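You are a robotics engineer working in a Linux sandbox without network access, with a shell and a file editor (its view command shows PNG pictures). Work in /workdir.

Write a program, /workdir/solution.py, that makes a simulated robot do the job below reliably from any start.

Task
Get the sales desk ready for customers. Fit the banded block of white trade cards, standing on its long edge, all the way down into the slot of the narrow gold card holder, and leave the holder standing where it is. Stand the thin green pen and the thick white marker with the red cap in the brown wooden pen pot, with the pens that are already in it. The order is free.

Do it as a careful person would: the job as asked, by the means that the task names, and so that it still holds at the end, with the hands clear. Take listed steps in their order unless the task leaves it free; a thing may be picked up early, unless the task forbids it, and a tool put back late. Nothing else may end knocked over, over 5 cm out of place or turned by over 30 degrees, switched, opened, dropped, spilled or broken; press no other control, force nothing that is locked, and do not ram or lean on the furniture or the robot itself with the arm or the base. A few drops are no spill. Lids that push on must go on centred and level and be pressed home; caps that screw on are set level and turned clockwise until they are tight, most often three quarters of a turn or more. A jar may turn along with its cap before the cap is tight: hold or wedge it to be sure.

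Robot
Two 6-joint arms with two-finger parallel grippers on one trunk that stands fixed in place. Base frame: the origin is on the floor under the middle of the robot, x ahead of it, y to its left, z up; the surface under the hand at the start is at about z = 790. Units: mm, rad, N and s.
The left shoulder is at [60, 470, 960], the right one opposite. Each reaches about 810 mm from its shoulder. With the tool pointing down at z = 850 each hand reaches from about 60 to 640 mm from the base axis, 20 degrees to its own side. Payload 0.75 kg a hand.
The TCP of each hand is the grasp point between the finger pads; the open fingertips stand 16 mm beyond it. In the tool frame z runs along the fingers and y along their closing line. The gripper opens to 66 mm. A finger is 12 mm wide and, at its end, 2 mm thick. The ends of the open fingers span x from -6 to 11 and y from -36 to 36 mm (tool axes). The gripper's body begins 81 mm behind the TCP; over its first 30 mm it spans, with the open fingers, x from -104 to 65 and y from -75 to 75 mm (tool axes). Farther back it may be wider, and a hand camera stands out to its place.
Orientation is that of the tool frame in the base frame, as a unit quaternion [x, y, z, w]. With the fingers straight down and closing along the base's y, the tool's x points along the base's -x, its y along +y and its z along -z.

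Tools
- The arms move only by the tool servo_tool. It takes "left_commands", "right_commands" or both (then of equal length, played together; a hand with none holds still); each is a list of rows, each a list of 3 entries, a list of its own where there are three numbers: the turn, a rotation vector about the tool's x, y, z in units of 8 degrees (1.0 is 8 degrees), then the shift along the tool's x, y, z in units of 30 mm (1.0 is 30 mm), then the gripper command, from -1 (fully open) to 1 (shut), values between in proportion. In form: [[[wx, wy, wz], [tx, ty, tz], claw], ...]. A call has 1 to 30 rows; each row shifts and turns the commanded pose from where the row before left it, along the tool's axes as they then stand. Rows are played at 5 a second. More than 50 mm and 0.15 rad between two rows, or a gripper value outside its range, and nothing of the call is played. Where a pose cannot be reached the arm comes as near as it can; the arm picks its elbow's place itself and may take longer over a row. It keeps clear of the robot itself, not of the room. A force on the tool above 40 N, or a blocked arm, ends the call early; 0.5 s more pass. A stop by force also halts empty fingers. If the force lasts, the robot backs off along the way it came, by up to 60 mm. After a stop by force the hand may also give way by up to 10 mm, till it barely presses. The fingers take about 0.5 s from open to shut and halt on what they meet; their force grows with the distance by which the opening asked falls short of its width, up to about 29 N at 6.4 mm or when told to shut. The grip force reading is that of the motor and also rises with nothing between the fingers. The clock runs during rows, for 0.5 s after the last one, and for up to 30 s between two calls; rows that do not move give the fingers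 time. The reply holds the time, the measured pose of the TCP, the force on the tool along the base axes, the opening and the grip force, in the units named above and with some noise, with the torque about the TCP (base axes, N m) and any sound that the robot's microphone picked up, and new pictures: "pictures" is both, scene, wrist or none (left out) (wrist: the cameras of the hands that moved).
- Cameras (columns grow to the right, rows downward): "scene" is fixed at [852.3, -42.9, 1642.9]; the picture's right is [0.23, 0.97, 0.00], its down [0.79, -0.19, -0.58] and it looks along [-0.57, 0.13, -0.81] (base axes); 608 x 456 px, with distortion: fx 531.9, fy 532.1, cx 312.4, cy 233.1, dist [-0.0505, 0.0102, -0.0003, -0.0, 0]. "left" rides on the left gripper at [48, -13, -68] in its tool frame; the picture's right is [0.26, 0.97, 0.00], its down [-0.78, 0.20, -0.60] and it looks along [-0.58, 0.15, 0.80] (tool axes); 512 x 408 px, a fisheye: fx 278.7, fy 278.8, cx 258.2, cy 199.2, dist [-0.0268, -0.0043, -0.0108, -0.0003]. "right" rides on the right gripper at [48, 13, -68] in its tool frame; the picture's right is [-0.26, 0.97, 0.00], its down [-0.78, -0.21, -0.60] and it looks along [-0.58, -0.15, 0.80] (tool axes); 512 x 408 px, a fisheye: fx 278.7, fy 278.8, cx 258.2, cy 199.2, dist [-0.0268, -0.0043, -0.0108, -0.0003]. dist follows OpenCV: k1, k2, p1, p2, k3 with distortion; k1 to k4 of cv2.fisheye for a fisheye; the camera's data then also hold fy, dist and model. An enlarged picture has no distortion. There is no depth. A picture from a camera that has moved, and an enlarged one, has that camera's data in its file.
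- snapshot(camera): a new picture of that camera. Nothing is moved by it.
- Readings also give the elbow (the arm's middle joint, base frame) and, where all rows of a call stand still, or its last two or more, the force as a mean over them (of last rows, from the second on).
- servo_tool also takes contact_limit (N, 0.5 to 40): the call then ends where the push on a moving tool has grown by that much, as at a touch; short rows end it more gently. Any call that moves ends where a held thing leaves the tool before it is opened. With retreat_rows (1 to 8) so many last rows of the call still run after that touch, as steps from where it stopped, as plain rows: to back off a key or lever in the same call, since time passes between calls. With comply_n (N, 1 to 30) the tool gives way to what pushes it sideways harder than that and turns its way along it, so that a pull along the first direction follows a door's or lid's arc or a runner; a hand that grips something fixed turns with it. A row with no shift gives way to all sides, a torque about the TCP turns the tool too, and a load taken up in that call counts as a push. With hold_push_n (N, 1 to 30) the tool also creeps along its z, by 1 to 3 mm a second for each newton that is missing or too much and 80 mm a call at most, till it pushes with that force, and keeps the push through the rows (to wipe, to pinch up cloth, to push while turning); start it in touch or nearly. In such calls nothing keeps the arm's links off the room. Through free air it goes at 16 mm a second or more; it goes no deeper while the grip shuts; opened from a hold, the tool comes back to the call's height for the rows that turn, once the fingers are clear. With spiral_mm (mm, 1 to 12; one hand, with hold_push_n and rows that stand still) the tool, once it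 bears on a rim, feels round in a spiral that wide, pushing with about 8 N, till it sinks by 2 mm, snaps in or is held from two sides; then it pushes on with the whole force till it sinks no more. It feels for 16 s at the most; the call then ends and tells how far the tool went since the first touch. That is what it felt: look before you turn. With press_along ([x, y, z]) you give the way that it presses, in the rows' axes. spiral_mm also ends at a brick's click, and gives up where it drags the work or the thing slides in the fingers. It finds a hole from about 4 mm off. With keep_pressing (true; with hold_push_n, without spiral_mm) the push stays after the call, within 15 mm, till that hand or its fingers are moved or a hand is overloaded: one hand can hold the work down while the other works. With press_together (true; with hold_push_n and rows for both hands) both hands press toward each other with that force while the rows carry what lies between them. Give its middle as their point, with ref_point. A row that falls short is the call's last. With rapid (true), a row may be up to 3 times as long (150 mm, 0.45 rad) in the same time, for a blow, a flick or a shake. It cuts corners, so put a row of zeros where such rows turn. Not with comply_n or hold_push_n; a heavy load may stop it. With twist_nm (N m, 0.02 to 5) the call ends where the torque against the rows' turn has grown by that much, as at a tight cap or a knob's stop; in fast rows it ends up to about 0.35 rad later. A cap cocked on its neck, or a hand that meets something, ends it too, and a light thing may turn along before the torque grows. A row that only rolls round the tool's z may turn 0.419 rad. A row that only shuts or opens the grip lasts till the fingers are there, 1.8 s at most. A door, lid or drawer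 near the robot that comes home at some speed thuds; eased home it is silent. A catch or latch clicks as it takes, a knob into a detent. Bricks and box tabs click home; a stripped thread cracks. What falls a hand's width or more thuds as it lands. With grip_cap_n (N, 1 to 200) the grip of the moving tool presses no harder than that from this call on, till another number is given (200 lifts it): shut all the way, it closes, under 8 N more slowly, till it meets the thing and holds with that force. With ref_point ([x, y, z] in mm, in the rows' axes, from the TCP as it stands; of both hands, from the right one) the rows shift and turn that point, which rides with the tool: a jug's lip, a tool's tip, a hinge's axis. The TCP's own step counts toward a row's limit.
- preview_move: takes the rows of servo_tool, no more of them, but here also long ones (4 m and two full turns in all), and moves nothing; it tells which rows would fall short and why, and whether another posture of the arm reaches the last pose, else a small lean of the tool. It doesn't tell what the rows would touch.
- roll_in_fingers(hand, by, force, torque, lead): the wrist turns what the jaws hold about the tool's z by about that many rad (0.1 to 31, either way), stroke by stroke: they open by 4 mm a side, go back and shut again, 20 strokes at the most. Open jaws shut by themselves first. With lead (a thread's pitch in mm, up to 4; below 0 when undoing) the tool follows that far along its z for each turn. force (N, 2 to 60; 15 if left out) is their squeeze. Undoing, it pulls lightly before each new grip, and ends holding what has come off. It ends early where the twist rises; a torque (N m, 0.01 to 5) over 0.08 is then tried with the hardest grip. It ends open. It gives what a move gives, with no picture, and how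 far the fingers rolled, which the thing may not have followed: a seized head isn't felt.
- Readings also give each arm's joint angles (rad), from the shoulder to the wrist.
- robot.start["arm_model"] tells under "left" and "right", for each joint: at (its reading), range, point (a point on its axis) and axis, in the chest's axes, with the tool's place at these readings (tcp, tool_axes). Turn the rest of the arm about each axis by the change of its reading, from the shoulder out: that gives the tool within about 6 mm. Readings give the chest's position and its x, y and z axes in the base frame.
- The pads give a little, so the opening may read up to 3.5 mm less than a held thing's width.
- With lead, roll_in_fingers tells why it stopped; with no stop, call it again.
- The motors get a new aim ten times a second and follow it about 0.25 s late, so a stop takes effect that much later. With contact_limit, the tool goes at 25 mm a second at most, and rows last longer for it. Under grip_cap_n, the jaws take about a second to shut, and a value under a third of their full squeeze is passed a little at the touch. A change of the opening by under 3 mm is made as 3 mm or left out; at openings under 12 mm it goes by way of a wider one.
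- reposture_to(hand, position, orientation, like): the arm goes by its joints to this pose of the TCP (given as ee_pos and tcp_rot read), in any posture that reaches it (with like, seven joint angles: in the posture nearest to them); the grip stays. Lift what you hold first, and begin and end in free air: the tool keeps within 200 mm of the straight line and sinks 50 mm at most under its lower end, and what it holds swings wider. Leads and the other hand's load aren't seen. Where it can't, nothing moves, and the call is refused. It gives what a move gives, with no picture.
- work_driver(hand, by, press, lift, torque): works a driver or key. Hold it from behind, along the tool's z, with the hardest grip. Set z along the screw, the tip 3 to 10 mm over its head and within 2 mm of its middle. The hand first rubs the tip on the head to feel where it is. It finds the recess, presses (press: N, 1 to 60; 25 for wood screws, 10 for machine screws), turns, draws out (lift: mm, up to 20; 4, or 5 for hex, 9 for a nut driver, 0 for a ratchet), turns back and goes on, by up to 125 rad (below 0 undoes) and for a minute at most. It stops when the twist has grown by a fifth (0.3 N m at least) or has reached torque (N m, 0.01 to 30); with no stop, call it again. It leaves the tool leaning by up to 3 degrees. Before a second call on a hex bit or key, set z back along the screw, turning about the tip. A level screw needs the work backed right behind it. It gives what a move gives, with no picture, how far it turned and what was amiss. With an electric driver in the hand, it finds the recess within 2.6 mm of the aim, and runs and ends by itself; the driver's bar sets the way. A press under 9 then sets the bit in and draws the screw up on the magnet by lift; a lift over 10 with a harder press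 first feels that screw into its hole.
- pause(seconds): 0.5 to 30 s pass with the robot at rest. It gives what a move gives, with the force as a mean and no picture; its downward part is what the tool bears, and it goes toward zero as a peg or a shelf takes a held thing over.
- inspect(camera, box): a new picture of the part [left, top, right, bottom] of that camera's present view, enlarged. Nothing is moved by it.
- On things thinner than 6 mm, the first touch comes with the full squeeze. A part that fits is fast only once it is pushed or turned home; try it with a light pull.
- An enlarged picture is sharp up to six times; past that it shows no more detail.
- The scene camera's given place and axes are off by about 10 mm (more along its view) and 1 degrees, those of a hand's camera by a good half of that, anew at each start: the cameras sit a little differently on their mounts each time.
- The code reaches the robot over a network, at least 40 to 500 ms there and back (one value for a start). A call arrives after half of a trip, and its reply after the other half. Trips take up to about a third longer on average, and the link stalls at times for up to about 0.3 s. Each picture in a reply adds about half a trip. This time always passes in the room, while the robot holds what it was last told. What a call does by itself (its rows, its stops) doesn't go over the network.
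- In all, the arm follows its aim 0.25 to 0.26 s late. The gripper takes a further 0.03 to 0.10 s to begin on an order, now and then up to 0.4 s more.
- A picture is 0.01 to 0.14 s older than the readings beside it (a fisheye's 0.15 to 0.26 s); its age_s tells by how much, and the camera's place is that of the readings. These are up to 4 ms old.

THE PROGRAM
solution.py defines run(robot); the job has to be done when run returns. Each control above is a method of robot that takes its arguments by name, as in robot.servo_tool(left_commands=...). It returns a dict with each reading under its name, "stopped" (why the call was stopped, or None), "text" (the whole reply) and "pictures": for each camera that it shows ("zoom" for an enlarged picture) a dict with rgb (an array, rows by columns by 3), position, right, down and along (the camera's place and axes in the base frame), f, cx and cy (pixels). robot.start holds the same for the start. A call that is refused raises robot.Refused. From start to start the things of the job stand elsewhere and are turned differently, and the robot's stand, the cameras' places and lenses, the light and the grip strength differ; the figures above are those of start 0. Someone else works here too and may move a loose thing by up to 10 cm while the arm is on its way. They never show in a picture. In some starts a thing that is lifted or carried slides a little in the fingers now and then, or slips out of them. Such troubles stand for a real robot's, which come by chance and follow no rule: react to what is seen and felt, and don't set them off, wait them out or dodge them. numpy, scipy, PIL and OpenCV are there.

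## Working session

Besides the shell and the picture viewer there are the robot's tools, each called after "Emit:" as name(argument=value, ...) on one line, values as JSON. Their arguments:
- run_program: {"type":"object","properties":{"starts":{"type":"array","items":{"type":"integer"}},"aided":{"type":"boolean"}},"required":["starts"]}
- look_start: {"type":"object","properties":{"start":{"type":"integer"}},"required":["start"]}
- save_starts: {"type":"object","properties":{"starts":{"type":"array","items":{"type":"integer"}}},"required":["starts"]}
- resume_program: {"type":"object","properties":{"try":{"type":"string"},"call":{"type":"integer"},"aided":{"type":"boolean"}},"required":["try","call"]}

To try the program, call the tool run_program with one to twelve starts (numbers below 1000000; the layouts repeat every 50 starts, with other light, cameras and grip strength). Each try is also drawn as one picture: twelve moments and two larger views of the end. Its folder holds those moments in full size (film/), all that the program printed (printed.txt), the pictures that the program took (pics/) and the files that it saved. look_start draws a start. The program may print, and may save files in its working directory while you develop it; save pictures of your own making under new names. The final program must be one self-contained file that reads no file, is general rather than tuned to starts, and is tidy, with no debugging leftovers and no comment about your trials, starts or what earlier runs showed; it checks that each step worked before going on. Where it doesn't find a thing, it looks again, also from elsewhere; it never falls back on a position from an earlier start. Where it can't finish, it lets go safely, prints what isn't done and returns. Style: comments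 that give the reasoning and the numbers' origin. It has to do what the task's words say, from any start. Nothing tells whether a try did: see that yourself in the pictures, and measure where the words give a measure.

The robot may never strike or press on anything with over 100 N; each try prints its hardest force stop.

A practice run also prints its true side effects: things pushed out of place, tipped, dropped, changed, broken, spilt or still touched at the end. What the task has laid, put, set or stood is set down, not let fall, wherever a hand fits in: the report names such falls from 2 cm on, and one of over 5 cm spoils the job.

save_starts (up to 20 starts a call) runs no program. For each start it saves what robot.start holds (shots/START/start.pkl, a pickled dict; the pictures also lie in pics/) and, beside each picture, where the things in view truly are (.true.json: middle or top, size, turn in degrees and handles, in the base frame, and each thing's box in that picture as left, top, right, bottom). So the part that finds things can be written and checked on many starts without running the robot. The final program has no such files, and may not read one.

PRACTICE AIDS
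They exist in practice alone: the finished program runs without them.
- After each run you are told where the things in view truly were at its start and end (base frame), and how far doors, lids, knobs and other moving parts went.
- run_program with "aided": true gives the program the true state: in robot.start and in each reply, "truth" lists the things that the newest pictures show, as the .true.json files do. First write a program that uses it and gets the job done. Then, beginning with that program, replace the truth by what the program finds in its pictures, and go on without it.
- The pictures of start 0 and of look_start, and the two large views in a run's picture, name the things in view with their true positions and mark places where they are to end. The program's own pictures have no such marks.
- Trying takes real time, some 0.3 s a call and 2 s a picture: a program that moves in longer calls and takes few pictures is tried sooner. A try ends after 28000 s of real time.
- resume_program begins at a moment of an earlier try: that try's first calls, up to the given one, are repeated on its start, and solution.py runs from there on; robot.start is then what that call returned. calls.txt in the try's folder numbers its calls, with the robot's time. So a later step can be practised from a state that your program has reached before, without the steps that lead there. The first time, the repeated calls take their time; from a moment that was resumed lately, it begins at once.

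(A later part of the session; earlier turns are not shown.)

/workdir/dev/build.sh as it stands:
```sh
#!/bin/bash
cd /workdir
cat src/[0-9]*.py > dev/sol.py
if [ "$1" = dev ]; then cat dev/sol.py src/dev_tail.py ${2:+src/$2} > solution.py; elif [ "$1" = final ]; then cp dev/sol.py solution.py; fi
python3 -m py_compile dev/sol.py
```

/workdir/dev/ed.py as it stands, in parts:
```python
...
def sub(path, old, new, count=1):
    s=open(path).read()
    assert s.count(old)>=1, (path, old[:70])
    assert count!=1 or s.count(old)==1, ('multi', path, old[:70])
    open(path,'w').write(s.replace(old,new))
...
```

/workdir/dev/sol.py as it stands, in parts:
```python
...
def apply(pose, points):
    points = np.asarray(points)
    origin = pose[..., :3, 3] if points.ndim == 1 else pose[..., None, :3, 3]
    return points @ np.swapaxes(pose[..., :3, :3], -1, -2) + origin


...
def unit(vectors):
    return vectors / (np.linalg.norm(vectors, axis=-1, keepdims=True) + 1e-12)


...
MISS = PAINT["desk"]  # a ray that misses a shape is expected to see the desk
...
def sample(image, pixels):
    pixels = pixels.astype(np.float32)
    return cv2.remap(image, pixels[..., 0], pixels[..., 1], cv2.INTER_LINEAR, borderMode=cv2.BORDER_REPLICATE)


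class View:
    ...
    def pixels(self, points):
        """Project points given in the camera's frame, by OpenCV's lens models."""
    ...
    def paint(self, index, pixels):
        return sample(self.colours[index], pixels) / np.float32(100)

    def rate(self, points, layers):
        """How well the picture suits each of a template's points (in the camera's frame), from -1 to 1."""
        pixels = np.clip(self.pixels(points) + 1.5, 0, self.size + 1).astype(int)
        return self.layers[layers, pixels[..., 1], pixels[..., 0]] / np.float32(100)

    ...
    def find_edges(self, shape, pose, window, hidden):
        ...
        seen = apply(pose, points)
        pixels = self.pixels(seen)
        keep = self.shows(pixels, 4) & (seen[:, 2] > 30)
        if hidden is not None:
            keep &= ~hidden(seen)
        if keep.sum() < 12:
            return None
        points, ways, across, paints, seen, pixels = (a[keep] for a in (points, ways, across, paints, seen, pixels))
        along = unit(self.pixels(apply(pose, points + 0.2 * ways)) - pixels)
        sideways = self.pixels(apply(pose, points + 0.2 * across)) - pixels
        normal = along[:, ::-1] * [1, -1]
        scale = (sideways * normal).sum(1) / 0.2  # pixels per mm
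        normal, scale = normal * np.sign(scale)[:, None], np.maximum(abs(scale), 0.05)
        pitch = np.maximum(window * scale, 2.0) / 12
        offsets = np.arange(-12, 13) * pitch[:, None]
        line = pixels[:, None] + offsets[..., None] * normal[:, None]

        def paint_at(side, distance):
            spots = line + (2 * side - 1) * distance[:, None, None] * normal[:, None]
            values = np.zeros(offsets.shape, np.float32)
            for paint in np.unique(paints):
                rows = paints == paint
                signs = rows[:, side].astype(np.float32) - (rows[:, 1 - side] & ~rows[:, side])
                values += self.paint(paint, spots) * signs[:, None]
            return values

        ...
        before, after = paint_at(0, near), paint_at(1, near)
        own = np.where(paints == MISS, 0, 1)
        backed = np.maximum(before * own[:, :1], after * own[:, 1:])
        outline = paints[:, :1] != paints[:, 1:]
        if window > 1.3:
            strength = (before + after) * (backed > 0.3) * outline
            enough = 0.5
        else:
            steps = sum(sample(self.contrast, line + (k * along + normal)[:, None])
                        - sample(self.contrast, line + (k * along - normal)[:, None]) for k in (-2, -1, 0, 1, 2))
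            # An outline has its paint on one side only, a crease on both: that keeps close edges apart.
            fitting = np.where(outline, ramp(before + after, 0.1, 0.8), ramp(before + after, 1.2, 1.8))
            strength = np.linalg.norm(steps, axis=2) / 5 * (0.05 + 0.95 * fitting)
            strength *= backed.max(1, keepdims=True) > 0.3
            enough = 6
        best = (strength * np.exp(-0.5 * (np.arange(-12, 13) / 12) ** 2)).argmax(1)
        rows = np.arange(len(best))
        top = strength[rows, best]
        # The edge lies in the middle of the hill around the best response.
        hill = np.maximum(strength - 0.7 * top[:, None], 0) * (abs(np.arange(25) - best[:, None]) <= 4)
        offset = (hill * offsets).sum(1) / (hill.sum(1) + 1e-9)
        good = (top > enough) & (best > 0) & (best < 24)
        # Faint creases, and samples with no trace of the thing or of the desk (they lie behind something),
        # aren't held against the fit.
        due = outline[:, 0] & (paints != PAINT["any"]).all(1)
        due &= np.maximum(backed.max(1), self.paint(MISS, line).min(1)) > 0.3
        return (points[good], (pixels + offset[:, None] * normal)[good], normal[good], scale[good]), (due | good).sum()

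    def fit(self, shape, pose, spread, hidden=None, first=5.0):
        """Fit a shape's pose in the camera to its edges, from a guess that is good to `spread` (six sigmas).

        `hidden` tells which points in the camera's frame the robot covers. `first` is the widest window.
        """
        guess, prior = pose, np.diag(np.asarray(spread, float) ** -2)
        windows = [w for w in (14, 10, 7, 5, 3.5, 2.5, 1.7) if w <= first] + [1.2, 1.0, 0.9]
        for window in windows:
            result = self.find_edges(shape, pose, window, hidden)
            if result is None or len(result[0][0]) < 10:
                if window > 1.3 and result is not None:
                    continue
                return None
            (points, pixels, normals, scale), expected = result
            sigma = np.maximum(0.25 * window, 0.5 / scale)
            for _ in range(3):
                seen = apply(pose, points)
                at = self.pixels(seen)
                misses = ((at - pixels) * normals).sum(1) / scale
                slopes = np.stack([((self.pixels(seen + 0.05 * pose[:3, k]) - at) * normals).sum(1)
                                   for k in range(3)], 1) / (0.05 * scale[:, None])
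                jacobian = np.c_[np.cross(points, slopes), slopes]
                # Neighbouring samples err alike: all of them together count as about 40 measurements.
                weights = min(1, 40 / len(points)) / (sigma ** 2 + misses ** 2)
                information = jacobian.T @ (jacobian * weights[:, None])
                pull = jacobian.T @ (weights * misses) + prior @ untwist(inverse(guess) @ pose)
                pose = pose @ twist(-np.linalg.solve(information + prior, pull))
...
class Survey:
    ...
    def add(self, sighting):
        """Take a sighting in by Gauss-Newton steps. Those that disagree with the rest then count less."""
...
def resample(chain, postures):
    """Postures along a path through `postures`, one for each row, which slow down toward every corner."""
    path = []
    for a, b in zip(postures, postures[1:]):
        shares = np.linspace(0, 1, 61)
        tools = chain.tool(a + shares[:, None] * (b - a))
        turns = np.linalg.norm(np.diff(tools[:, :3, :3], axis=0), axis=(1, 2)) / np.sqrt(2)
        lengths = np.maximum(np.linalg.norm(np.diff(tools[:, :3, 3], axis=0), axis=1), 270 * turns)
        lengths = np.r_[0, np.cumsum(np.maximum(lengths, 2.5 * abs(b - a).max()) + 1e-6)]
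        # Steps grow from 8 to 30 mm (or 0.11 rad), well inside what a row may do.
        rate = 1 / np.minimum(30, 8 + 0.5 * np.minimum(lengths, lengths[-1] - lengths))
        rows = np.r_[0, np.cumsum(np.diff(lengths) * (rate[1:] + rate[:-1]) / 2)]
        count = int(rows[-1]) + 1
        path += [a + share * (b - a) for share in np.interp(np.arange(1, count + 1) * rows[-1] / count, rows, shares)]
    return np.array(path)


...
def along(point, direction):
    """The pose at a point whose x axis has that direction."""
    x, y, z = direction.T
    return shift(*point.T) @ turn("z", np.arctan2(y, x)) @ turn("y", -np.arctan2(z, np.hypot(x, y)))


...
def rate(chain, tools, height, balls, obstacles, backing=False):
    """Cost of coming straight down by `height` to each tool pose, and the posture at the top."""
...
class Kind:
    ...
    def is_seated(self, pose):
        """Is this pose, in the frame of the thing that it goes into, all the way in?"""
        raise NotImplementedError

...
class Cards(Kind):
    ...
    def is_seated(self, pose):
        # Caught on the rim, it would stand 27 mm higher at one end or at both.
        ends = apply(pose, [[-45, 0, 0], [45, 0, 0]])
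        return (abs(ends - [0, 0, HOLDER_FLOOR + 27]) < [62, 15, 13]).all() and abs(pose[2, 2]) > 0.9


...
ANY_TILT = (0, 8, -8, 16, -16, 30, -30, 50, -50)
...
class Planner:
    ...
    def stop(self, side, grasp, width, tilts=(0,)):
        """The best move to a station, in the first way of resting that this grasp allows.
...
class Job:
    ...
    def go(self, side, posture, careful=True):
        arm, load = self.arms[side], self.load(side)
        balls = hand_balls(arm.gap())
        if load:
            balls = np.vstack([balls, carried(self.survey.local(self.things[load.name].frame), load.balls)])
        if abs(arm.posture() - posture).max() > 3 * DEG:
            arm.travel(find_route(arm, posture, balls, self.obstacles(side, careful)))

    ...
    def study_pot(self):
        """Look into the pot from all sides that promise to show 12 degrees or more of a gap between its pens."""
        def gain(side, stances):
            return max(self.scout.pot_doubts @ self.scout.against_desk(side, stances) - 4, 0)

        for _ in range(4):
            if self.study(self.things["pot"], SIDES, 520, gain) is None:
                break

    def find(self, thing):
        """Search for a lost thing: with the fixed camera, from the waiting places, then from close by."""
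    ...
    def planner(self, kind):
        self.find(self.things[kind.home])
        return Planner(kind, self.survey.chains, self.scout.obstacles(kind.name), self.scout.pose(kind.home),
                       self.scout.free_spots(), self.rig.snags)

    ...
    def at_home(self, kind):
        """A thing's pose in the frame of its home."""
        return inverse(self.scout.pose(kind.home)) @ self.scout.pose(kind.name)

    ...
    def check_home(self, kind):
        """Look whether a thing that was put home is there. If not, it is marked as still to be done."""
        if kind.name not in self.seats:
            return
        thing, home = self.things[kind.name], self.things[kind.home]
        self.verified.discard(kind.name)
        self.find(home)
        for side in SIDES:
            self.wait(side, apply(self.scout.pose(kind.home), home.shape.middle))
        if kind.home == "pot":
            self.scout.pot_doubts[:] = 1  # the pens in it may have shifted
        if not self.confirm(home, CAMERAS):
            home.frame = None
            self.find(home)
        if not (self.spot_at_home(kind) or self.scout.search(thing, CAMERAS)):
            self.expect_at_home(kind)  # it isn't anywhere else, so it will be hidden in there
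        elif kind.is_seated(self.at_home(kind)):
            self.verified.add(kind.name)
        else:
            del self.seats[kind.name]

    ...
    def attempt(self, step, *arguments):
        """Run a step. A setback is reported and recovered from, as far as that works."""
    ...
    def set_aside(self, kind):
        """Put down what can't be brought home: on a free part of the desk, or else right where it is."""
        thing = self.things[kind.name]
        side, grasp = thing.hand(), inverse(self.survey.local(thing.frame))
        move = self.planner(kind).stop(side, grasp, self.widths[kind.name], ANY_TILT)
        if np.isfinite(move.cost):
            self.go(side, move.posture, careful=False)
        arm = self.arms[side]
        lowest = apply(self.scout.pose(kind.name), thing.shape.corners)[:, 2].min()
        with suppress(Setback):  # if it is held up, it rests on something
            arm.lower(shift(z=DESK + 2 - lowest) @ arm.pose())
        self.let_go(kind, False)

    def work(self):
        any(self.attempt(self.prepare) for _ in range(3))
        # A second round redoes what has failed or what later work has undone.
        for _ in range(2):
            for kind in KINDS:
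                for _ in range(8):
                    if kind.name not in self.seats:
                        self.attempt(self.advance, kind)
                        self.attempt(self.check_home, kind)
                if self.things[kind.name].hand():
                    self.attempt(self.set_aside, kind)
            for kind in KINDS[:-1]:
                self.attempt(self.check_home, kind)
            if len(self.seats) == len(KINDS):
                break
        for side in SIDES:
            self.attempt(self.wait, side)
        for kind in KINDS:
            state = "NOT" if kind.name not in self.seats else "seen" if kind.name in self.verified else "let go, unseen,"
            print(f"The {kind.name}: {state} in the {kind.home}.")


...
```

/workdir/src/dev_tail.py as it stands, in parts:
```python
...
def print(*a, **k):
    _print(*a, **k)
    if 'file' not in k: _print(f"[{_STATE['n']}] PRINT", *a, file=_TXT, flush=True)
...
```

```bash
cd /workdir && cp -r src dev/src_014b && cat dev/ed.py && cat > dev/lint.py <<'EOF'
import ast, sys, re, builtins
src = open('/workdir/dev/sol.py').read()
lines = src.split('\n')
for i, l in enumerate(lines, 1):
    if len(l) > 120: print('long', i, len(l), l.strip()[:60])
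    if l.rstrip() != l: print('trail', i)
for m in re.finditer(r'\n{4,}', src): print('blank run at', src[:m.start()].count('\n') + 1)
tree = ast.parse(src)
top = set()
for n in tree.body:
    if isinstance(n, (ast.FunctionDef, ast.ClassDef)): top.add(n.name)
    elif isinstance(n, ast.Assign):
        for t in n.targets:
            for x in ast.walk(t):
                if isinstance(x, ast.Name): top.add(x.id)
    elif isinstance(n, (ast.Import, ast.ImportFrom)):
        for a in n.names: top.add((a.asname or a.name).split('.')[0])
loads = [n.id for n in ast.walk(tree) if isinstance(n, ast.Name) and isinstance(n.ctx, ast.Load)]
attrs = [n.attr for n in ast.walk(tree) if isinstance(n, ast.Attribute) and isinstance(n.ctx, ast.Load)]
print('unused top:', sorted(t for t in top if t not in loads))
for c in ast.walk(tree):
    if isinstance(c, ast.ClassDef):
        for f in c.body:
            if isinstance(f, ast.FunctionDef) and f.name not in attrs and not f.name.startswith('__'): print('unused method', c.name, f.name)
stores = {n.attr for n in ast.walk(tree) if isinstance(n, ast.Attribute) and isinstance(n.ctx, ast.Store)}
print('unused attrs:', sorted(s for s in stores if s not in attrs))
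for f in ast.walk(tree):
    if isinstance(f, ast.FunctionDef):
        st = {n.id for n in ast.walk(f) if isinstance(n, ast.Name) and isinstance(n.ctx, ast.Store)} | {a.arg for a in f.args.args}
        ld = {n.id for n in ast.walk(f) if isinstance(n, ast.Name) and isinstance(n.ctx, ast.Load)}
        un = st - ld - {'_', 'self'}
        sh = st & (top | set(dir(builtins))) - {'_'}
        if un: print('unused local', f.name, un)
        if sh: print('shadow', f.name, sh)
        unk = ld - st - top - set(dir(builtins))
        if unk: print('free', f.name, unk)
EOF
bash dev/build.sh && python3 dev/lint.py
```

```text
import re
def sub(path, old, new, count=1):
    s=open(path).read()
    assert s.count(old)>=1, (path, old[:70])
    assert count!=1 or s.count(old)==1, ('multi', path, old[:70])
    open(path,'w').write(s.replace(old,new))
def between(path, start, end, new):
    s=open(path).read()
    assert s.count(start)==1, ('start',path,start,s.count(start))
    a=s.index(start); b=s.index(end,a) if end else len(s)
    open(path,'w').write(s[:a]+new+s[b:])
long 2007 121 state = "NOT" if kind.name not in self.seats else "seen" if 
blank run at 602
unused top: ['run']
unused attrs: []
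free grid {'axes'}
free hand_balls {'gaps'}
shadow resample {'rate'}
free find_route {'r'}
shadow find_edges {'line', 'along'}
free find_edges {'distance', 'paint_at', 'side'}
shadow fit {'spread'}
free call {'refusal', 'arguments'}
unused local grasps {'rest'}
unused local places {'obstacles', 'home'}
unused local settled {'pose'}
unused local is_seated {'pose'}
free nearest_rest {'rest'}
unused local places {'obstacles'}
unused local grasps {'rest'}
free stations {'z'}
free pick {'each'}
free cover {'points'}
free hunt {'each'}
free measure_fingers {'each'}
free calibrate {'stances', 'doubt'}
free study_pot {'gain', 'stances', 'side'}
free attempt {'setback', 'arguments'}
free paint_at {'offsets', 'paints', 'self', 'normal'}
free doubt {'holder', 'self'}
free gain {'self'}
```

```bash
cd /workdir && cat src/dev_tail.py src/x_drop.py
```

```text
# ======================= practice only =======================
import os, pickle, signal, sys, time, traceback
np.set_printoptions(precision=1, suppress=True, linewidth=200)
_NAMES = {'holder': 'card holder', 'pot': 'pen pot', 'cards': 'banded trade cards', 'pen': 'pen', 'marker': 'marker pen'}
_LOG, _T0, _TXT = [], time.time(), open('dev.txt', 'w')
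_STATE = {'n': 0, 'ov': 0, 'truth': None, 't': 0}
def _say(*a):
    print(f"[{_STATE['n']} {_STATE['t']:.0f}s]", *a, file=_TXT, flush=True)
class _Stop(BaseException):
    pass
class _Spy:
    def __init__(s, robot):
        s._r, s.start, s.Refused = robot, robot.start, robot.Refused
        _LOG.append(('start', {}, s._pack(robot.start)))
    def _pack(s, r):
        r = dict(r)
        r['pictures'] = {k: {**p, 'rgb': cv2.imencode('.png', p['rgb'])[1]} for k, p in (r.get('pictures') or {}).items()}
        return r
    def __getattr__(s, name):
        def f(**k):
            _STATE['n'] += 1
            if _STATE['n'] > 750 or time.time() - _T0 > 2200: raise _Stop()
            try: r = getattr(s._r, name)(**k)
            except s.Refused as e:
                _LOG.append((name, k, str(e))); _say('REFUSED', name, e); raise
            _LOG.append((name, k, s._pack(r)))
            _STATE['t'] = r.get('t', _STATE['t'])
            if r.get('truth') and r.get('pictures'): _STATE['truth'] = r['truth']
            if r.get('stopped'): _say('STOPPED', name, r['stopped'])
            return r
        return f
def _true(name):
    for t in _STATE['truth'] or []:
        if t['name'] == _NAMES[name] and 'centre' in t and not (name == 'pen' and t['size'][2] > 145 and t['size'][1] < 11.5): return t
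def _wrapm(cls, name, after):
    old = getattr(cls, name)
    def new(self, *a, **k):
        r = old(self, *a, **k); after(self, r, *a, **k); return r
    setattr(cls, name, new)
_LAST = {}
def _glimpse(self, g, thing, source, reach=None, least=0.3):
    _LAST.clear(); _LAST['g'] = g
    if g and least < 0.2: _measure(self, 'glimpse', thing, source)
_wrapm(Scout, 'glimpse', _glimpse)
_wrapm(Scout, 'outline', lambda s, r, t, g, e, sg: _LAST.update(fit=r, sg=sg[3:].max()))
def _measure(self, r, thing, source, **k):
    g, fit, txt = _LAST.get('g'), _LAST.get('fit'), ''
    if g is None: return _say(f'{thing.name}/{source} hidden')
    view = g.view
    _STATE['ov'] += 1
    im = view.rgb.astype(np.uint8).copy()
    P = fit.pose if fit else self.survey.relate(self.rig.cameras[source], thing.frame, view.stances)[0] @ inverse(thing.rest) @ planar(*g.move) @ thing.rest
    for x, y in view.pixels(apply(P, thing.shape.edges(inverse(P)[:3, 3])[0])):
        if abs(x) < 2000 and abs(y) < 2000: cv2.circle(im, (int(x * 16), int(y * 16)), 10, (0, 255, 255) if fit else (255, 0, 255), -1, cv2.LINE_AA, 4)
    if fit: txt = f"sg {_LAST['sg']:.1f} sh {fit.share:.2f} n {fit.count}"
    if r is True:
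        s = self.survey.sightings[-1]; m = self.survey.residual(s)[0]; P = self.pose(thing.name); c = apply(P, thing.shape.middle)
        txt += f' res {m @ s.weight @ m:.0f} f{thing.frame.block.start} at {c.round()} yaw {np.degrees(np.arctan2(P[1, 0], P[0, 0])):.0f}'
        t = _true(thing.name)
        if t: txt += f" err {c - t['centre']}"
        if thing.name == 'pot':
            for p in view.pixels(apply(fit.pose, POT_PENS[self.pot_doubts == 0, 3])): cv2.circle(im, (int(p[0]), int(p[1])), 1, (0, 255, 0), -1)
    os.makedirs('ov', exist_ok=True); cv2.imwrite(f"ov/{_STATE['ov']:03d}.jpg", im[..., ::-1])
    _say(f"#{_STATE['ov']} {thing.name}/{source}", r, f'q {g.quality:.2f}/{g.weakest:.2f}/{g.exposed:.2f} mv {np.hypot(*g.move[:2]):.0f},{g.move[2] / DEG:.0f}', txt)
_wrapm(Scout, 'measure', lambda s, r, t, src, **k: _measure(s, r, t, src))
def _runs(s):
    a = np.round(np.degrees(np.arctan2(*s.pot_pens()[:, 1, 1::-1].T))).astype(int) % 360
    return ' '.join(f'{g[0]}-{g[-1]}' for g in np.split(a, np.flatnonzero(np.diff(a) > 3) + 1) if len(g))
_wrapm(Job, 'study_pot', lambda s, r: _say('POTPENS', _runs(s.scout), 'doubt', s.scout.pot_doubts.sum()))
_wrapm(Job, 'let_go', lambda s, r, k, h: _say('LET GO', k.name, h and untwist(s.seats[k.name])[3:]))
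_wrapm(Job, 'check_home', lambda s, r, k: k.name in s.seats and _say('IS_HOME', k.name, k.name in s.verified, (inverse(s.scout.pose(k.home)) @ s.scout.pose(k.name))[:3, 3]))
def _vote(s, r, t, h, P):
    low = P[:, 2, 3] < 35
    _say('VOTE seated', r[low].max().round(), P[low][r[low].argmax(), :3, 3], 'raised', r[~low].max().round())
_wrapm(Scout, 'vote', _vote)
_wrapm(Scout, 'find_monitor', lambda s, r: _say('MONITOR', s.monitor[:2, 3], s.things['pot'].frame and (s.monitor - s.pose('pot'))[:2, 3] - [117, -450]))
_wrapm(Arm, 'slide', lambda s, r, t, *a: _STATE.setdefault('miss', []).append(f'{s.miss(t):.1f}/{s.above(t):.0f}'))
_wrapm(Planner, 'onward', lambda s, r, *a: len(a[3]) > 1 and r[0].tool is not None and _say('ONWARD', r[1], _desc(r[0])))
def _desc(m):
    R = m.tool[:3, :3]
    return f"{m.side[0]} {m.cost:.1f} p{m.tool[:3, 3].round()} tilt{np.degrees(np.arccos(-R[2, 2])):.0f} hd{np.degrees(np.arctan2(R[1, 2], R[0, 2])):.0f} q{np.degrees(m.posture[3:]).round()}"
_wrapm(Planner, 'pick', lambda s, r, *a, **k: _say('PLAN', s.kind.name, f'{r.cost:.1f}', _desc(r.pick), '| HOME' if r.last else '| relay', _desc(r.put)))
_wrapm(Arm, 'lower', lambda s, r, t: _say('lowered', s.side, (s.pose() - t)[:3, 3], f'{apart(s.pose(), t)[1] / DEG:.1f}deg F', s.rig.reply[s.side + '_ft_force'], 'misses', *_STATE.pop('miss', [])))
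_wrapm(Arm, 'grip', lambda s, r, g: g < 60 and _say('grip', s.side, f'{g:.0f} ->', s.gap()))
_wrapm(Scout, 'hunt', lambda s, r, t, v, *a: r or _say('hunt failed', t.name, v.source))
_wrapm(Job, 'prepare', lambda s, r: _say('PREPARED', 'spots', len(s.scout.free_spots()[0]),
       *[f'\n   {a} off {s.survey.values[s.survey.offsets[a]] / DEG} mount {s.mount(a)[:3, 3]}' for a in SIDES]))
_print = print
def print(*a, **k):
    _print(*a, **k)
    if 'file' not in k: _print(f"[{_STATE['n']}] PRINT", *a, file=_TXT, flush=True)
_run = run
def run(robot):
    def alarm(*a): raise _Stop()
    try: signal.signal(signal.SIGALRM, alarm); signal.alarm(2400)
    except Exception as e: _say('no alarm', e)
    try: _run(_Spy(robot))
    except BaseException:
        _say(traceback.format_exc()); _print('EXCEPTION', traceback.format_exc()[-400:])
    finally:
        _say('END real', round(time.time() - _T0), 'cpu', round(time.process_time()), 'MB', __import__('resource').getrusage(0).ru_maxrss // 1024)
        pickle.dump(_LOG, open('log.pkl', 'wb'))


_oldpick = Job.pick
def _pick(self, kind):
    plan = _oldpick(self, kind)
    if kind.name == 'cards' and _STATE.get('drop'):
        arm, P = self.arms[plan.pick.side], self.scout.pose(kind.name)
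        arm.slide(shift(z=15) @ P @ turn('x', _STATE.pop('drop') * DEG) @ inverse(P) @ arm.pose())
        arm.grip(OPEN)
        raise Setback('test drop')
    return plan
Job.pick = _pick
_run2 = run
def run(robot):
    c = [t['centre'] for t in robot.start.get('truth') or [] if t['name'] == 'banded trade cards']
    for where, tip in TIPS:
        if c and np.hypot(*(np.array(c[0][:2]) - where)) < 3: _STATE['drop'] = tip; _say('DROP', tip)
    _run2(robot)
TIPS = [([496.0, -130.0], 28), ([408.0, -68.0], -28), ([430.0, -202.0], 28), ([377.0, -252.0], -28)]
```

```bash
cd /workdir && cat > /tmp/e.py <<'EOF'
import sys; sys.path.insert(0,'dev')
from ed import *
v='src/30_vision.py'
sub(v,'''        along = unit(self.pixels(apply(pose, points + 0.2 * ways)) - pixels)''','''        tangent = unit(self.pixels(apply(pose, points + 0.2 * ways)) - pixels)''')
sub(v,'normal = along[:, ::-1] * [1, -1]','normal = tangent[:, ::-1] * [1, -1]')
sub(v,'        line = pixels[:, None] + offsets','        scan = pixels[:, None] + offsets')
sub(v,'spots = line + (2 * side - 1)','spots = scan + (2 * side - 1)')
sub(v,'''sample(self.contrast, line + (k * along + normal)[:, None])
                        - sample(self.contrast, line + (k * along - normal)[:, None])''','''sample(self.contrast, scan + (k * tangent + normal)[:, None])
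                        - sample(self.contrast, scan + (k * tangent - normal)[:, None])''')
sub(v,'self.paint(MISS, line)','self.paint(MISS, scan)')
sub(v,'def fit(self, shape, pose, spread, hidden=None, first=5.0):','def fit(self, shape, pose, doubt, hidden=None, first=5.0):')
sub(v,'that is good to `spread` (six sigmas)','that is good to `doubt` (six sigmas)')
sub(v,'np.asarray(spread, float)','np.asarray(doubt, float)')
s=open(v).read().rstrip('\n')+'\n\n\n'; open(v,'w').write(s)
r='src/50_rig.py'
sub(r,'        rate = 1 / np.minimum(30,','        density = 1 / np.minimum(30,')
sub(r,'(rate[1:] + rate[:-1])','(density[1:] + density[:-1])')
j='src/80_job.py'
sub(j,'''        for _ in range(4):
            self.find(thing)
            if kind.is_seated(self.at_home(kind)):''','''        for _ in range(4):
            self.find(self.things[kind.home])
            self.find(thing)
            if kind.is_seated(self.at_home(kind)):''')
sub(j,'''        move = self.planner(kind).stop(side, grasp, self.widths[kind.name], ANY_TILT)
        if np.isfinite(move.cost):
            self.go(side, move.posture, careful=False)
        arm = self.arms[side]
''','''        with suppress(Setback):
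            move = self.planner(kind).stop(side, grasp, self.widths[kind.name], ANY_TILT)
            if np.isfinite(move.cost):
                self.go(side, move.posture, careful=False)
        arm = self.arms[side]
''')
sub(j,'''        any(self.attempt(self.prepare) for _ in range(3))
''','''        for _ in range(3):
            if self.attempt(self.prepare):
                break
''')
sub(j,'''            state = "NOT" if kind.name not in self.seats else "seen" if kind.name in self.verified else "let go, unseen,"
            print(f"The {kind.name}: {state} in the {kind.home}.")
''','''            if kind.name not in self.seats:
                print(f"NOT done: {kind.name} into the {kind.home}.")
            elif kind.name in self.verified:
                print(f"Done and seen: {kind.name} in the {kind.home}.")
            else:
                print(f"Let go, but hidden from the cameras: {kind.name} in the {kind.home}.")
''')
# uniform separation between the parts
import glob
for p in sorted(glob.glob('src/[0-9]*.py')):
    s=open(p).read().strip('\n')
    open(p,'w').write(s+('\n' if '80_' in p else '\n\n\n'))
EOF
python3 /tmp/e.py && bash dev/build.sh dev x_drop.py && python3 dev/lint.py | grep -v "^free\|unused local" ; cp dev/sol.py dev/sol015.py; wc -l dev/sol.py
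```

```text
unused top: ['run']
unused attrs: []
2018 dev/sol.py
```

Emit:
run_program(starts=[22,23,24,25,54,57], aided=true)

```text
start 22: the program ran to its end; ended at 684 s after 368 calls; force stops 0; side effects: marker is still touched; marker does not stay where it was left; picture: runs/015_start22/film.png
truly, at the start (base frame, mm): banded trade cards middle [496.0, -130.0, 817.0], turned 100.0 degrees; card holder middle [401.0, -67.0, 817.0], turned 26.0 degrees; pen middle [392.0, 124.0, 795.0], turned 80.0 degrees; marker pen middle [409.0, -203.0, 799.0], turned 92.0 degrees; pen middle [588.0, 240.0, 871.0], turned -157.0 degrees; pen middle [602.0, 274.0, 871.0], turned 113.0 degrees; pen middle [623.0, 226.0, 871.0], turned -67.0 degrees; pen pot middle [613.0, 250.0, 847.0], turned 90.0 degrees; pen middle [637.0, 260.0, 871.0], turned 23.0 degrees
truly, at the end (base frame, mm): banded trade cards middle [396.0, -62.0, 820.0], turned -153.0 degrees; card holder middle [401.0, -65.0, 817.0], turned 27.0 degrees; pen middle [392.0, 124.0, 795.0], turned 80.0 degrees; pen pot top [613.0, 250.0, 796.0], turned 90.0 degrees; marker pen middle [624.0, 272.0, 875.0], turned 67.0 degrees; pen middle [602.0, 274.0, 871.0], turned 113.0 degrees; pen middle [637.0, 260.0, 871.0], turned 23.0 degrees; pen middle [588.0, 240.0, 871.0], turned -157.0 degrees; pen middle [623.0, 226.0, 871.0], turned -67.0 degrees; pen pot middle [613.0, 250.0, 847.0], turned 90.0 degrees; bull ornament middle [868.0, 438.0, 945.0], turned 42.0 degrees; tissue pack middle [900.0, 160.0, 829.0], turned 82.0 degrees; microphone middle [840.0, 35.0, 854.0], turned 110.0 degrees; flask middle [730.0, 620.0, 900.0], turned 90.0 degrees; flask cap middle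 [730.0, 620.0, 1028.0], turned 90.0 degrees; desk cash drawer middle [465.0, -22.0, 651.0], slid to 0.0 (shut 0.0, open 304.0)
truly, parts that move: desk keyboard tray slides from 0 (shut) to 240 (open) mm: 0 at the start, 0 to 0 on the way, 0 at the end; desk cash drawer slides from 0 (shut) to 304 (open) mm: 0 at the start, 0 to 0 on the way, 0 at the end; monitor power switch turns from -7 (shut) to 7 (open) degrees: -7 at the start, -7 to -7 on the way, -7 at the end
Setback: test drop.
Setback: the right arm was stopped: stopped in row 14 (right hand): the held thing left the tool; the commanded pose is now the measured one.
Setback: the left arm was stopped: stopped in row 8 (left hand): the held thing left the tool; the commanded pose is now the measured one.
EXCEPTION {self.side}_commands": rows})["stopped"]
              ~~~~~~~~~~~~~^^^^^^^^^^^^^^^^^^^^^^^^^^^^^^^^^^^^^^^^^^^^^^^^^
  File "solution.py", line 897, in call
    reply = getattr(self.robot, name)(**arguments)
  File "solution.py", line 2042, in f
    if _STATE['n'] > 750 or time.time() - _T0 > 2200: raise _Stop()
                                                      ^^^^^^^^^^^^^
<run_path>._Stop

start 23: the program ran to its end; ended at 569 s after 339 calls; force stops 0; side effects: none; picture: runs/015_start23/film.png
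truly, at the start (base frame, mm): banded trade cards middle [408.0, -68.0, 817.0], turned -142.0 degrees; card holder middle [340.0, 29.0, 817.0], turned 174.0 degrees; pen middle [411.0, 140.0, 795.0], turned 6.0 degrees; marker pen middle [489.0, -322.0, 799.0], turned -120.0 degrees; pen middle [538.0, 290.0, 871.0], turned -157.0 degrees; pen middle [573.0, 276.0, 871.0], turned -67.0 degrees; pen middle [552.0, 324.0, 871.0], turned 113.0 degrees; monitor middle [680.0, -150.0, 995.0], turned -90.0 degrees; pen pot middle [562.0, 300.0, 847.0], turned 90.0 degrees; pen middle [586.0, 310.0, 871.0], turned 23.0 degrees
truly, at the end (base frame, mm): banded trade cards middle [342.0, 24.0, 820.0], turned -7.0 degrees; card holder middle [340.0, 29.0, 817.0], turned 174.0 degrees; pen middle [551.0, 272.0, 867.0], turned 73.0 degrees; pen pot top [562.0, 300.0, 796.0], turned 90.0 degrees; marker pen middle [572.0, 318.0, 863.0], turned -24.0 degrees; pen middle [538.0, 290.0, 871.0], turned -157.0 degrees; pen middle [552.0, 324.0, 871.0], turned 113.0 degrees; pen middle [573.0, 276.0, 871.0], turned -67.0 degrees; pen pot middle [562.0, 300.0, 847.0], turned 90.0 degrees; pen middle [590.0, 301.0, 870.0], turned 27.0 degrees; desk keyboard tray middle [437.0, -431.0, 662.0], slid to 0.0 (shut 0.0, open 240.0); monitor power switch middle [625.0, -230.0, 807.0], turned to -7.0 degrees (shut -7.0, open 7.0)
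truly, parts that move: desk keyboard tray slides from 0 (shut) to 240 (open) mm: 0 at the start, 0 to 0 on the way, 0 at the end; monitor power switch turns from -7 (shut) to 7 (open) degrees: -7 at the start, -7 to -7 on the way, -7 at the end; desk cash drawer slides from 0 (shut) to 304 (open) mm: 0 at the start, 0 to 0 on the way, 0 at the end; side cabinet top drawer slides from 0 (shut) to 360 (open) mm: 0 at the start, 0 to 0 on the way, 0 at the end
Setback: test drop.
Setback: the right arm was stopped: stopped in row 13 (right hand): the held thing left the tool; the commanded pose is now the measured one.
Done and seen: cards in the holder.
Done and seen: marker in the pot.
Done and seen: pen in the pot.

start 24: the program ran to its end; ended at 648 s after 393 calls; force stops 2, the hardest at 40 N; side effects: none; picture: runs/015_start24/film.png
truly, at the start (base frame, mm): banded trade cards middle [430.0, -202.0, 817.0], turned -100.0 degrees; card holder middle [368.0, 50.0, 817.0], turned -127.0 degrees; pen middle [487.0, 142.0, 795.0], turned -173.0 degrees; marker pen middle [343.0, -272.0, 799.0], turned -71.0 degrees; monitor middle [680.0, -200.0, 995.0], turned -90.0 degrees; pen middle [538.0, 240.0, 871.0], turned -157.0 degrees; desk cash drawer middle [415.0, -22.0, 651.0], slid to 0.0 (shut 0.0, open 304.0); pen middle [573.0, 226.0, 871.0], turned -67.0 degrees; pen middle [552.0, 274.0, 871.0], turned 113.0 degrees; monitor power switch middle [625.0, -280.0, 807.0], turned to -7.0 degrees (shut -7.0, open 7.0); pen pot middle [563.0, 250.0, 847.0], turned 90.0 degrees; pen middle [587.0, 260.0, 871.0], turned 23.0 degrees
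truly, at the end (base frame, mm): banded trade cards middle [370.0, 43.0, 820.0], turned 53.0 degrees; card holder middle [368.0, 50.0, 817.0], turned -127.0 degrees; pen middle [555.0, 221.0, 867.0], turned -108.0 degrees; pen pot top [563.0, 250.0, 796.0], turned 90.0 degrees; marker pen middle [569.0, 267.0, 863.0], turned -178.0 degrees; pen middle [544.0, 270.0, 870.0], turned 111.0 degrees; pen middle [538.0, 240.0, 871.0], turned -157.0 degrees; pen middle [573.0, 226.0, 871.0], turned -67.0 degrees; pen pot middle [563.0, 250.0, 847.0], turned 90.0 degrees; pen middle [588.0, 259.0, 871.0], turned 24.0 degrees; monitor power switch middle [625.0, -280.0, 807.0], turned to -7.0 degrees (shut -7.0, open 7.0); monitor middle [680.0, -200.0, 995.0], turned -90.0 degrees
truly, parts that move: desk cash drawer slides from 0 (shut) to 304 (open) mm: 0 at the start, 0 to 0 on the way, 0 at the end; monitor power switch turns from -7 (shut) to 7 (open) degrees: -7 at the start, -7 to -7 on the way, -7 at the end; desk keyboard tray slides from 0 (shut) to 240 (open) mm: 0 at the start, 0 to 0 on the way, 0 at the end
Setback: test drop.
Setback: the left arm was stopped: stopped in row 3 (left hand): the force on the tool passed its limit at 40 N (the readings are from after the stop); the commanded pose is now the measured one.
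Setback: the left arm was stopped: stopped in row 9 (left hand): the force on the tool passed its limit at 40 N (the readings are from after the stop); the commanded pose is now the measured one.
Setback: the left arm was stopped: stopped in row 4 (left hand): the held thing left the tool; the commanded pose is now the measured one.
Setback: the left arm was stopped: stopped in row 8 (left hand): the held thing left the tool; the commanded pose is now the measured one.
Setback: the left arm was stopped: stopped in row 11 (left hand): the held thing left the tool; the commanded pose is now the measured one.
Done and seen: cards in the holder.
Done and seen: marker in the pot.
Done and seen: pen in the pot.

start 25: the program ran to its end; ended at 589 s after 365 calls; force stops 0; side effects: none; picture: runs/015_start25/film.png
truly, at the start (base frame, mm): banded trade cards middle [377.0, -252.0, 817.0], turned 77.0 degrees; card holder middle [389.0, 14.0, 817.0], turned -7.0 degrees; pen middle [353.0, 125.0, 795.0], turned 19.0 degrees; pen pot top [563.0, 200.0, 796.0], turned 90.0 degrees; marker pen middle [463.0, -349.0, 799.0], turned -171.0 degrees; pen middle [538.0, 190.0, 871.0], turned -157.0 degrees; pen middle [552.0, 224.0, 871.0], turned 113.0 degrees; pen middle [573.0, 176.0, 871.0], turned -67.0 degrees; monitor middle [680.0, -250.0, 995.0], turned -90.0 degrees; pen pot middle [563.0, 200.0, 847.0], turned 90.0 degrees; pen middle [587.0, 210.0, 871.0], turned 23.0 degrees; monitor power switch middle [625.0, -330.0, 807.0], turned to -7.0 degrees (shut -7.0, open 7.0); desk cash drawer middle [415.0, -72.0, 651.0], slid to 0.0 (shut 0.0, open 304.0)
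truly, at the end (base frame, mm): banded trade cards middle [390.0, 18.0, 820.0], turned 173.0 degrees; card holder middle [389.0, 14.0, 817.0], turned -7.0 degrees; pen middle [548.0, 223.0, 865.0], turned -111.0 degrees; pen pot top [563.0, 200.0, 796.0], turned 90.0 degrees; marker pen middle [571.0, 217.0, 863.0], turned -19.0 degrees; pen middle [538.0, 190.0, 871.0], turned -157.0 degrees; pen middle [560.0, 227.0, 870.0], turned 110.0 degrees; pen pot middle [563.0, 200.0, 847.0], turned 90.0 degrees; pen middle [573.0, 176.0, 871.0], turned -67.0 degrees; pen middle [590.0, 201.0, 870.0], turned 27.0 degrees; monitor power switch middle [625.0, -330.0, 807.0], turned to -7.0 degrees (shut -7.0, open 7.0); monitor middle [680.0, -250.0, 995.0], turned -90.0 degrees; flask cap middle [680.0, 570.0, 1028.0], turned 90.0 degrees
truly, parts that move: monitor power switch turns from -7 (shut) to 7 (open) degrees: -7 at the start, -7 to -7 on the way, -7 at the end; desk cash drawer slides from 0 (shut) to 304 (open) mm: 0 at the start, 0 to 0 on the way, 0 at the end; desk keyboard tray slides from 0 (shut) to 240 (open) mm: 0 at the start, 0 to 0 on the way, 0 at the end; side cabinet top drawer slides from 0 (shut) to 360 (open) mm: 0 at the start, 0 to 0 on the way, 0 at the end
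Setback: test drop.
Done and seen: cards in the holder.
Done and seen: marker in the pot.
Done and seen: pen in the pot.

start 54: the program ran to its end; ended at 392 s after 275 calls; force stops 0; side effects: none; picture: runs/015_start54/film.png
truly, at the start (base frame, mm): banded trade cards middle [387.0, -39.0, 817.0], turned -117.0 degrees; card holder middle [548.0, -150.0, 817.0], turned 63.0 degrees; pen middle [365.0, 156.0, 795.0], turned 118.0 degrees; pen pot top [613.0, 200.0, 796.0], turned 90.0 degrees; marker pen middle [449.0, -270.0, 799.0], turned 86.0 degrees; pen middle [588.0, 190.0, 871.0], turned -157.0 degrees; pen middle [602.0, 224.0, 871.0], turned 113.0 degrees; pen middle [623.0, 176.0, 871.0], turned -67.0 degrees; pen pot middle [613.0, 200.0, 847.0], turned 90.0 degrees; pen middle [637.0, 210.0, 871.0], turned 23.0 degrees; monitor middle [730.0, -250.0, 995.0], turned -90.0 degrees; monitor power switch middle [675.0, -330.0, 807.0], turned to -7.0 degrees (shut -7.0, open 7.0); desk cash drawer middle [465.0, -72.0, 651.0], slid to 0.0 (shut 0.0, open 304.0)
truly, at the end (base frame, mm): banded trade cards middle [544.0, -149.0, 820.0], turned -117.0 degrees; card holder middle [548.0, -150.0, 817.0], turned 63.0 degrees; pen middle [586.0, 210.0, 866.0], turned -12.0 degrees; pen pot top [613.0, 200.0, 796.0], turned 90.0 degrees; marker pen middle [623.0, 218.0, 863.0], turned -31.0 degrees; pen middle [602.0, 224.0, 871.0], turned 113.0 degrees; pen middle [588.0, 190.0, 871.0], turned -157.0 degrees; pen pot middle [613.0, 200.0, 847.0], turned 90.0 degrees; pen middle [623.0, 176.0, 871.0], turned -67.0 degrees; pen middle [640.0, 201.0, 870.0], turned 26.0 degrees
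truly, parts that move: monitor power switch turns from -7 (shut) to 7 (open) degrees: -7 at the start, -7 to -7 on the way, -7 at the end; desk cash drawer slides from 0 (shut) to 304 (open) mm: 0 at the start, 0 to 0 on the way, 0 at the end; desk keyboard tray slides from 0 (shut) to 240 (open) mm: 0 at the start, 0 to 0 on the way, 0 at the end
Done and seen: cards in the holder.
Done and seen: marker in the pot.
Done and seen: pen in the pot.

start 57: the program ran to its end; ended at 501 s after 315 calls; force stops 0; side effects: none; picture: runs/015_start57/film.png
truly, at the start (base frame, mm): banded trade cards middle [360.0, -141.0, 817.0], turned -119.0 degrees; card holder middle [308.0, 3.0, 817.0], turned -105.0 degrees; pen middle [408.0, 171.0, 795.0], turned 0.0 degrees; marker pen middle [505.0, -387.0, 799.0], turned 82.0 degrees; monitor middle [680.0, -200.0, 995.0], turned -90.0 degrees; monitor power switch middle [625.0, -280.0, 807.0], turned to -7.0 degrees (shut -7.0, open 7.0); pen middle [538.0, 240.0, 871.0], turned -157.0 degrees; pen middle [573.0, 226.0, 871.0], turned -67.0 degrees; pen middle [552.0, 274.0, 871.0], turned 113.0 degrees; pen pot middle [563.0, 250.0, 847.0], turned 90.0 degrees; pen middle [587.0, 260.0, 871.0], turned 23.0 degrees; desk cash drawer middle [415.0, -22.0, 651.0], slid to 0.0 (shut 0.0, open 304.0)
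truly, at the end (base frame, mm): banded trade cards middle [308.0, 2.0, 820.0], turned -105.0 degrees; card holder middle [308.0, 3.0, 817.0], turned -105.0 degrees; pen middle [544.0, 227.0, 866.0], turned 19.0 degrees; pen pot top [563.0, 250.0, 796.0], turned 90.0 degrees; marker pen middle [572.0, 269.0, 863.0], turned -29.0 degrees; pen middle [552.0, 274.0, 871.0], turned 113.0 degrees; pen middle [538.0, 240.0, 871.0], turned -157.0 degrees; pen middle [573.0, 226.0, 871.0], turned -67.0 degrees; pen pot middle [563.0, 250.0, 847.0], turned 90.0 degrees; pen middle [588.0, 257.0, 870.0], turned 25.0 degrees; monitor power switch middle [625.0, -280.0, 807.0], turned to -7.0 degrees (shut -7.0, open 7.0); monitor middle [680.0, -200.0, 995.0], turned -90.0 degrees
truly, parts that move: monitor power switch turns from -7 (shut) to 7 (open) degrees: -7 at the start, -7 to -7 on the way, -7 at the end; desk cash drawer slides from 0 (shut) to 304 (open) mm: 0 at the start, 0 to 0 on the way, 0 at the end; desk keyboard tray slides from 0 (shut) to 240 (open) mm: 0 at the start, 0 to 0 on the way, 0 at the end
Setback: the fingers have lost the cards.
Done and seen: cards in the holder.
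Done and seen: marker in the pot.
Done and seen: pen in the pot.
```

```bash
cd /workdir && ls runs | tail -7 && grep -v "hidden\|#[0-9]* \|off \[" runs/015_start22/dev.txt | cut -c1-190 | head -90
```

```text
014_start3
015_start22
015_start23
015_start24
015_start25
015_start54
015_start57
[0 0s] DROP 28
[5 0s] hunt failed pot scene
[14 19s] MONITOR [ 730. -205.] None
[18 19s] hunt failed pot scene
[37 54s] MONITOR [ 730. -190.] [ 6.  -4.4]
[55 98s] MONITOR [ 720. -190.] [-2.   2.3]
[55 98s] PREPARED spots 115 
[60 98s] PLAN cards 6.3 r 0.0 p[ 494. -130.  845.] tilt0 hd-21 q[ -0.  82. 118.] | HOME r 6.3 p[404. -68. 849.] tilt9 hd116 q[ 9. 76. 19.]
[64 113s] grip right 40 -> 40.0
[66 116s] lowered right [ 0.1  0.8 -0.3] 0.2deg F [4.2, 2.5, 5.2] misses 1.7/-1 0.8/-0
[68 119s] grip right 0 -> 19.2
[71] PRINT Setback: test drop.
[79 131s] hunt failed marker scene
[79 131s] hunt failed marker scene
[88 144s] hunt failed cards scene
[93 144s] hunt failed cards left
[98 144s] hunt failed cards right
[102 144s] hunt failed cards scene
[106 144s] hunt failed cards left
[110 144s] hunt failed cards right
[116 223s] hunt failed cards left
[120 223s] hunt failed cards left
[127 250s] hunt failed cards left
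[131 250s] hunt failed cards left
[138 275s] hunt failed cards left
[140 275s] PLAN cards 18.3 r 0.4 p[ 419. -194.  808.] tilt45 hd97 q[60. 53. 61.] | relay r 17.9 p[503. -86. 869.] tilt45 hd-30 q[-46.  78.  95.]
[151 322s] lowered right [-0.1  0.7  1.7] 0.6deg F [-2.0, -2.7, 12.4] misses 0.6/-0 50.7/-11 0.8/-0 1.2/0 1.0/-0 1.4/3 1.2/2
[153 325s] grip right 0 -> 52.4
[155 332s] STOPPED servo_tool stopped in row 14 (right hand): the held thing left the tool; the commanded pose is now the measured one
[155] PRINT Setback: the right arm was stopped: stopped in row 14 (right hand): the held thing left the tool; the commanded pose is now the measured one.
[157 335s] grip right 22 -> 22.0
[170 347s] hunt failed cards scene
[175 347s] hunt failed cards left
[180 347s] hunt failed cards right
[181 347s] PLAN cards 18.2 r 0.3 p[ 484. -136.  808.] tilt45 hd103 q[52. 61. 73.] | relay r 17.9 p[503. -86. 869.] tilt45 hd-30 q[-46.  78.  95.]
[190 397s] lowered right [-0.2 -0.4 -1.5] 0.3deg F [-2.0, -1.4, 5.9] misses 1.6/-3 0.8/0 0.8/-2 0.6/-2
[192 400s] grip right 0 -> 52.8
[202 417s] lowered right [1.  0.1 1.2] 0.1deg F [1.6, 3.3, 4.8] misses 1.3/0 0.7/-1 0.6/2 1.2/-0 1.0/1
[206 423s] LET GO cards False
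[211 424s] PLAN cards 10.6 r 0.2 p[ 497. -112.  868.] tilt35 hd60 q[ 25.  36. 138.] | HOME r 10.4 p[372. -88. 846.] tilt56 hd36 q[ 62. -20. -30.]
[217 439s] grip right 40 -> 40.0
[221 445s] lowered right [-0.4  0.5 -0.7] 0.2deg F [3.4, 1.2, 4.8] misses 1.3/-0 0.4/1 1.5/0 0.6/0 0.7/1 0.6/-1
[223 448s] grip right 0 -> 19.2
[233 464s] lowered right [ 0.  -0.8 -2.2] 0.4deg F [1.3, 0.4, 3.8] misses 1.0/-3 0.8/-2
[240 471s] lowered right [-0.6  1.1  0.6] 0.6deg F [1.3, 2.9, 6.8] misses 1.2/2 0.5/-0 1.3/1
[242 474s] grip right 27 -> 27.2
[244 478s] LET GO cards [-1.1 -1.8 32.7]
[254 485s] VOTE seated 54.0 [ 0.  7. 30.] raised 36.0
[254 485s] IS_HOME cards True [ 0.  7. 30.]
[273 523s] POTPENS 24-24 108-117 213-225 291-300 doubt 1.180908203125
[277 528s] PLAN marker 15.5 r 0.1 p[ 383. -250.  807.] tilt0 hd135 q[ 0. 54. 79.] | relay r 15.4 p[511. -93. 806.] tilt0 hd15 q[ -0.  88. 115.]
[281 542s] grip right 37 -> 36.8
[284 546s] lowered right [1.2 0.5 0.6] 0.3deg F [3.1, 1.9, 5.4] misses 2.1/3 0.6/-1 1.3/-1 0.8/0 1.3/1
[286 548s] grip right 0 -> 15.6
[296 563s] lowered right [ 0.4 -1.1  1. ] 0.3deg F [3.2, 0.9, 7.9] misses 0.4/-1 1.7/0 0.9/1 0.6/-1 1.1/1
[298 566s] grip right 37 -> 37.6
[300 570s] LET GO marker False
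[305 571s] POTPENS 24-24 108-117 213-225 291-300 doubt 1.17706298828125
[305 571s] PLAN marker 5.4 l 2.1 p[494. -30. 805.] tilt30 hd-75 q[ 18.  53. 142.] | HOME l 3.3 p[575. 261. 930.] tilt63 hd-15 q[-37.  16.  40.]
[313 596s] grip left 37 -> 36.8
[318 603s] lowered left [-0.6 -0.5  1.7] 0.1deg F [-3.6, 5.0, 7.3] misses 1.0/1 0.8/-2 1.3/-5 1.3/-5 0.8/-1 1.0/2 0.8/2
[320 605s] grip left 0 -> 17.2
[321 608s] STOPPED servo_tool stopped in row 8 (left hand): the held thing left the tool; the commanded pose is now the measured one
[321] PRINT Setback: the left arm was stopped: stopped in row 8 (left hand): the held thing left the tool; the commanded pose is now the measured one.
[323 611s] grip left 22 -> 22.0
[325 611s] POTPENS 24-24 108-117 204-207 231-234 291-300 doubt 1.17608642578125
[333 626s] PLAN marker 8.3 l 3.4 p[534. -19. 803.] tilt45 hd-79 q[ 42.  44. 116.] | HOME l 4.9 p[616. 279. 940.] tilt45 hd-28 q[ 12.  49. -12.]
[340 644s] grip left 37 -> 36.8
[343 648s] lowered left [0.1 0.8 0.2] 0.2deg F [6.4, -4.7, 3.5] misses 1.6/2 1.4/-6 0.8/0
[345 650s] grip left 0 -> 16.8
[357 670s] lowered left [-1.4 -0.2 -1.2] 0.3deg F [3.4, 0.0, 7.1] misses 1.1/-3 2.6/3 1.4/-2 1.1/2 1.4/-1
[368 684s] lowered left [-0.8 -0.4 -0.5] 0.4deg F [3.1, 0.0, 6.2] misses 0.8/-0 1.0/2 2.1/-0 1.7/1 0.8/1 1.8/-1 0.9/-0
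[369 684s] Traceback (most recent call last):
  File "solution.py", line 2117, in run
    try: _run(_Spy(robot))
         ~~~~^^^^^^^^^^^^^
  File "solution.py", line 2018, in run
    Job(robot).work()
    ~~~~~~~~~~~~~~~^^
  File "solution.py", line 1998, in work
    self.attempt(self.advance, kind)
    ~~~~~~~~~~~~^^^^^^^^^^^^^^^^^^^^
  File "solution.py", line 1959, in attempt
    step(*arguments)
    ~~~~^^^^^^^^^^^^
  File "solution.py", line 1973, in advance
    self.put(kind, None if self.things[kind.name].hand() else self.pick(kind))
    ~~~~~~~~^^^^^^^^^^^^^^^^^^^^^^^^^^^^^^^^^^^^^^^^^^^^^^^^^^^^^^^^^^^^^^^^^^
  File "solution.py", line 1873, in put
    self.let_go(kind, last)
```

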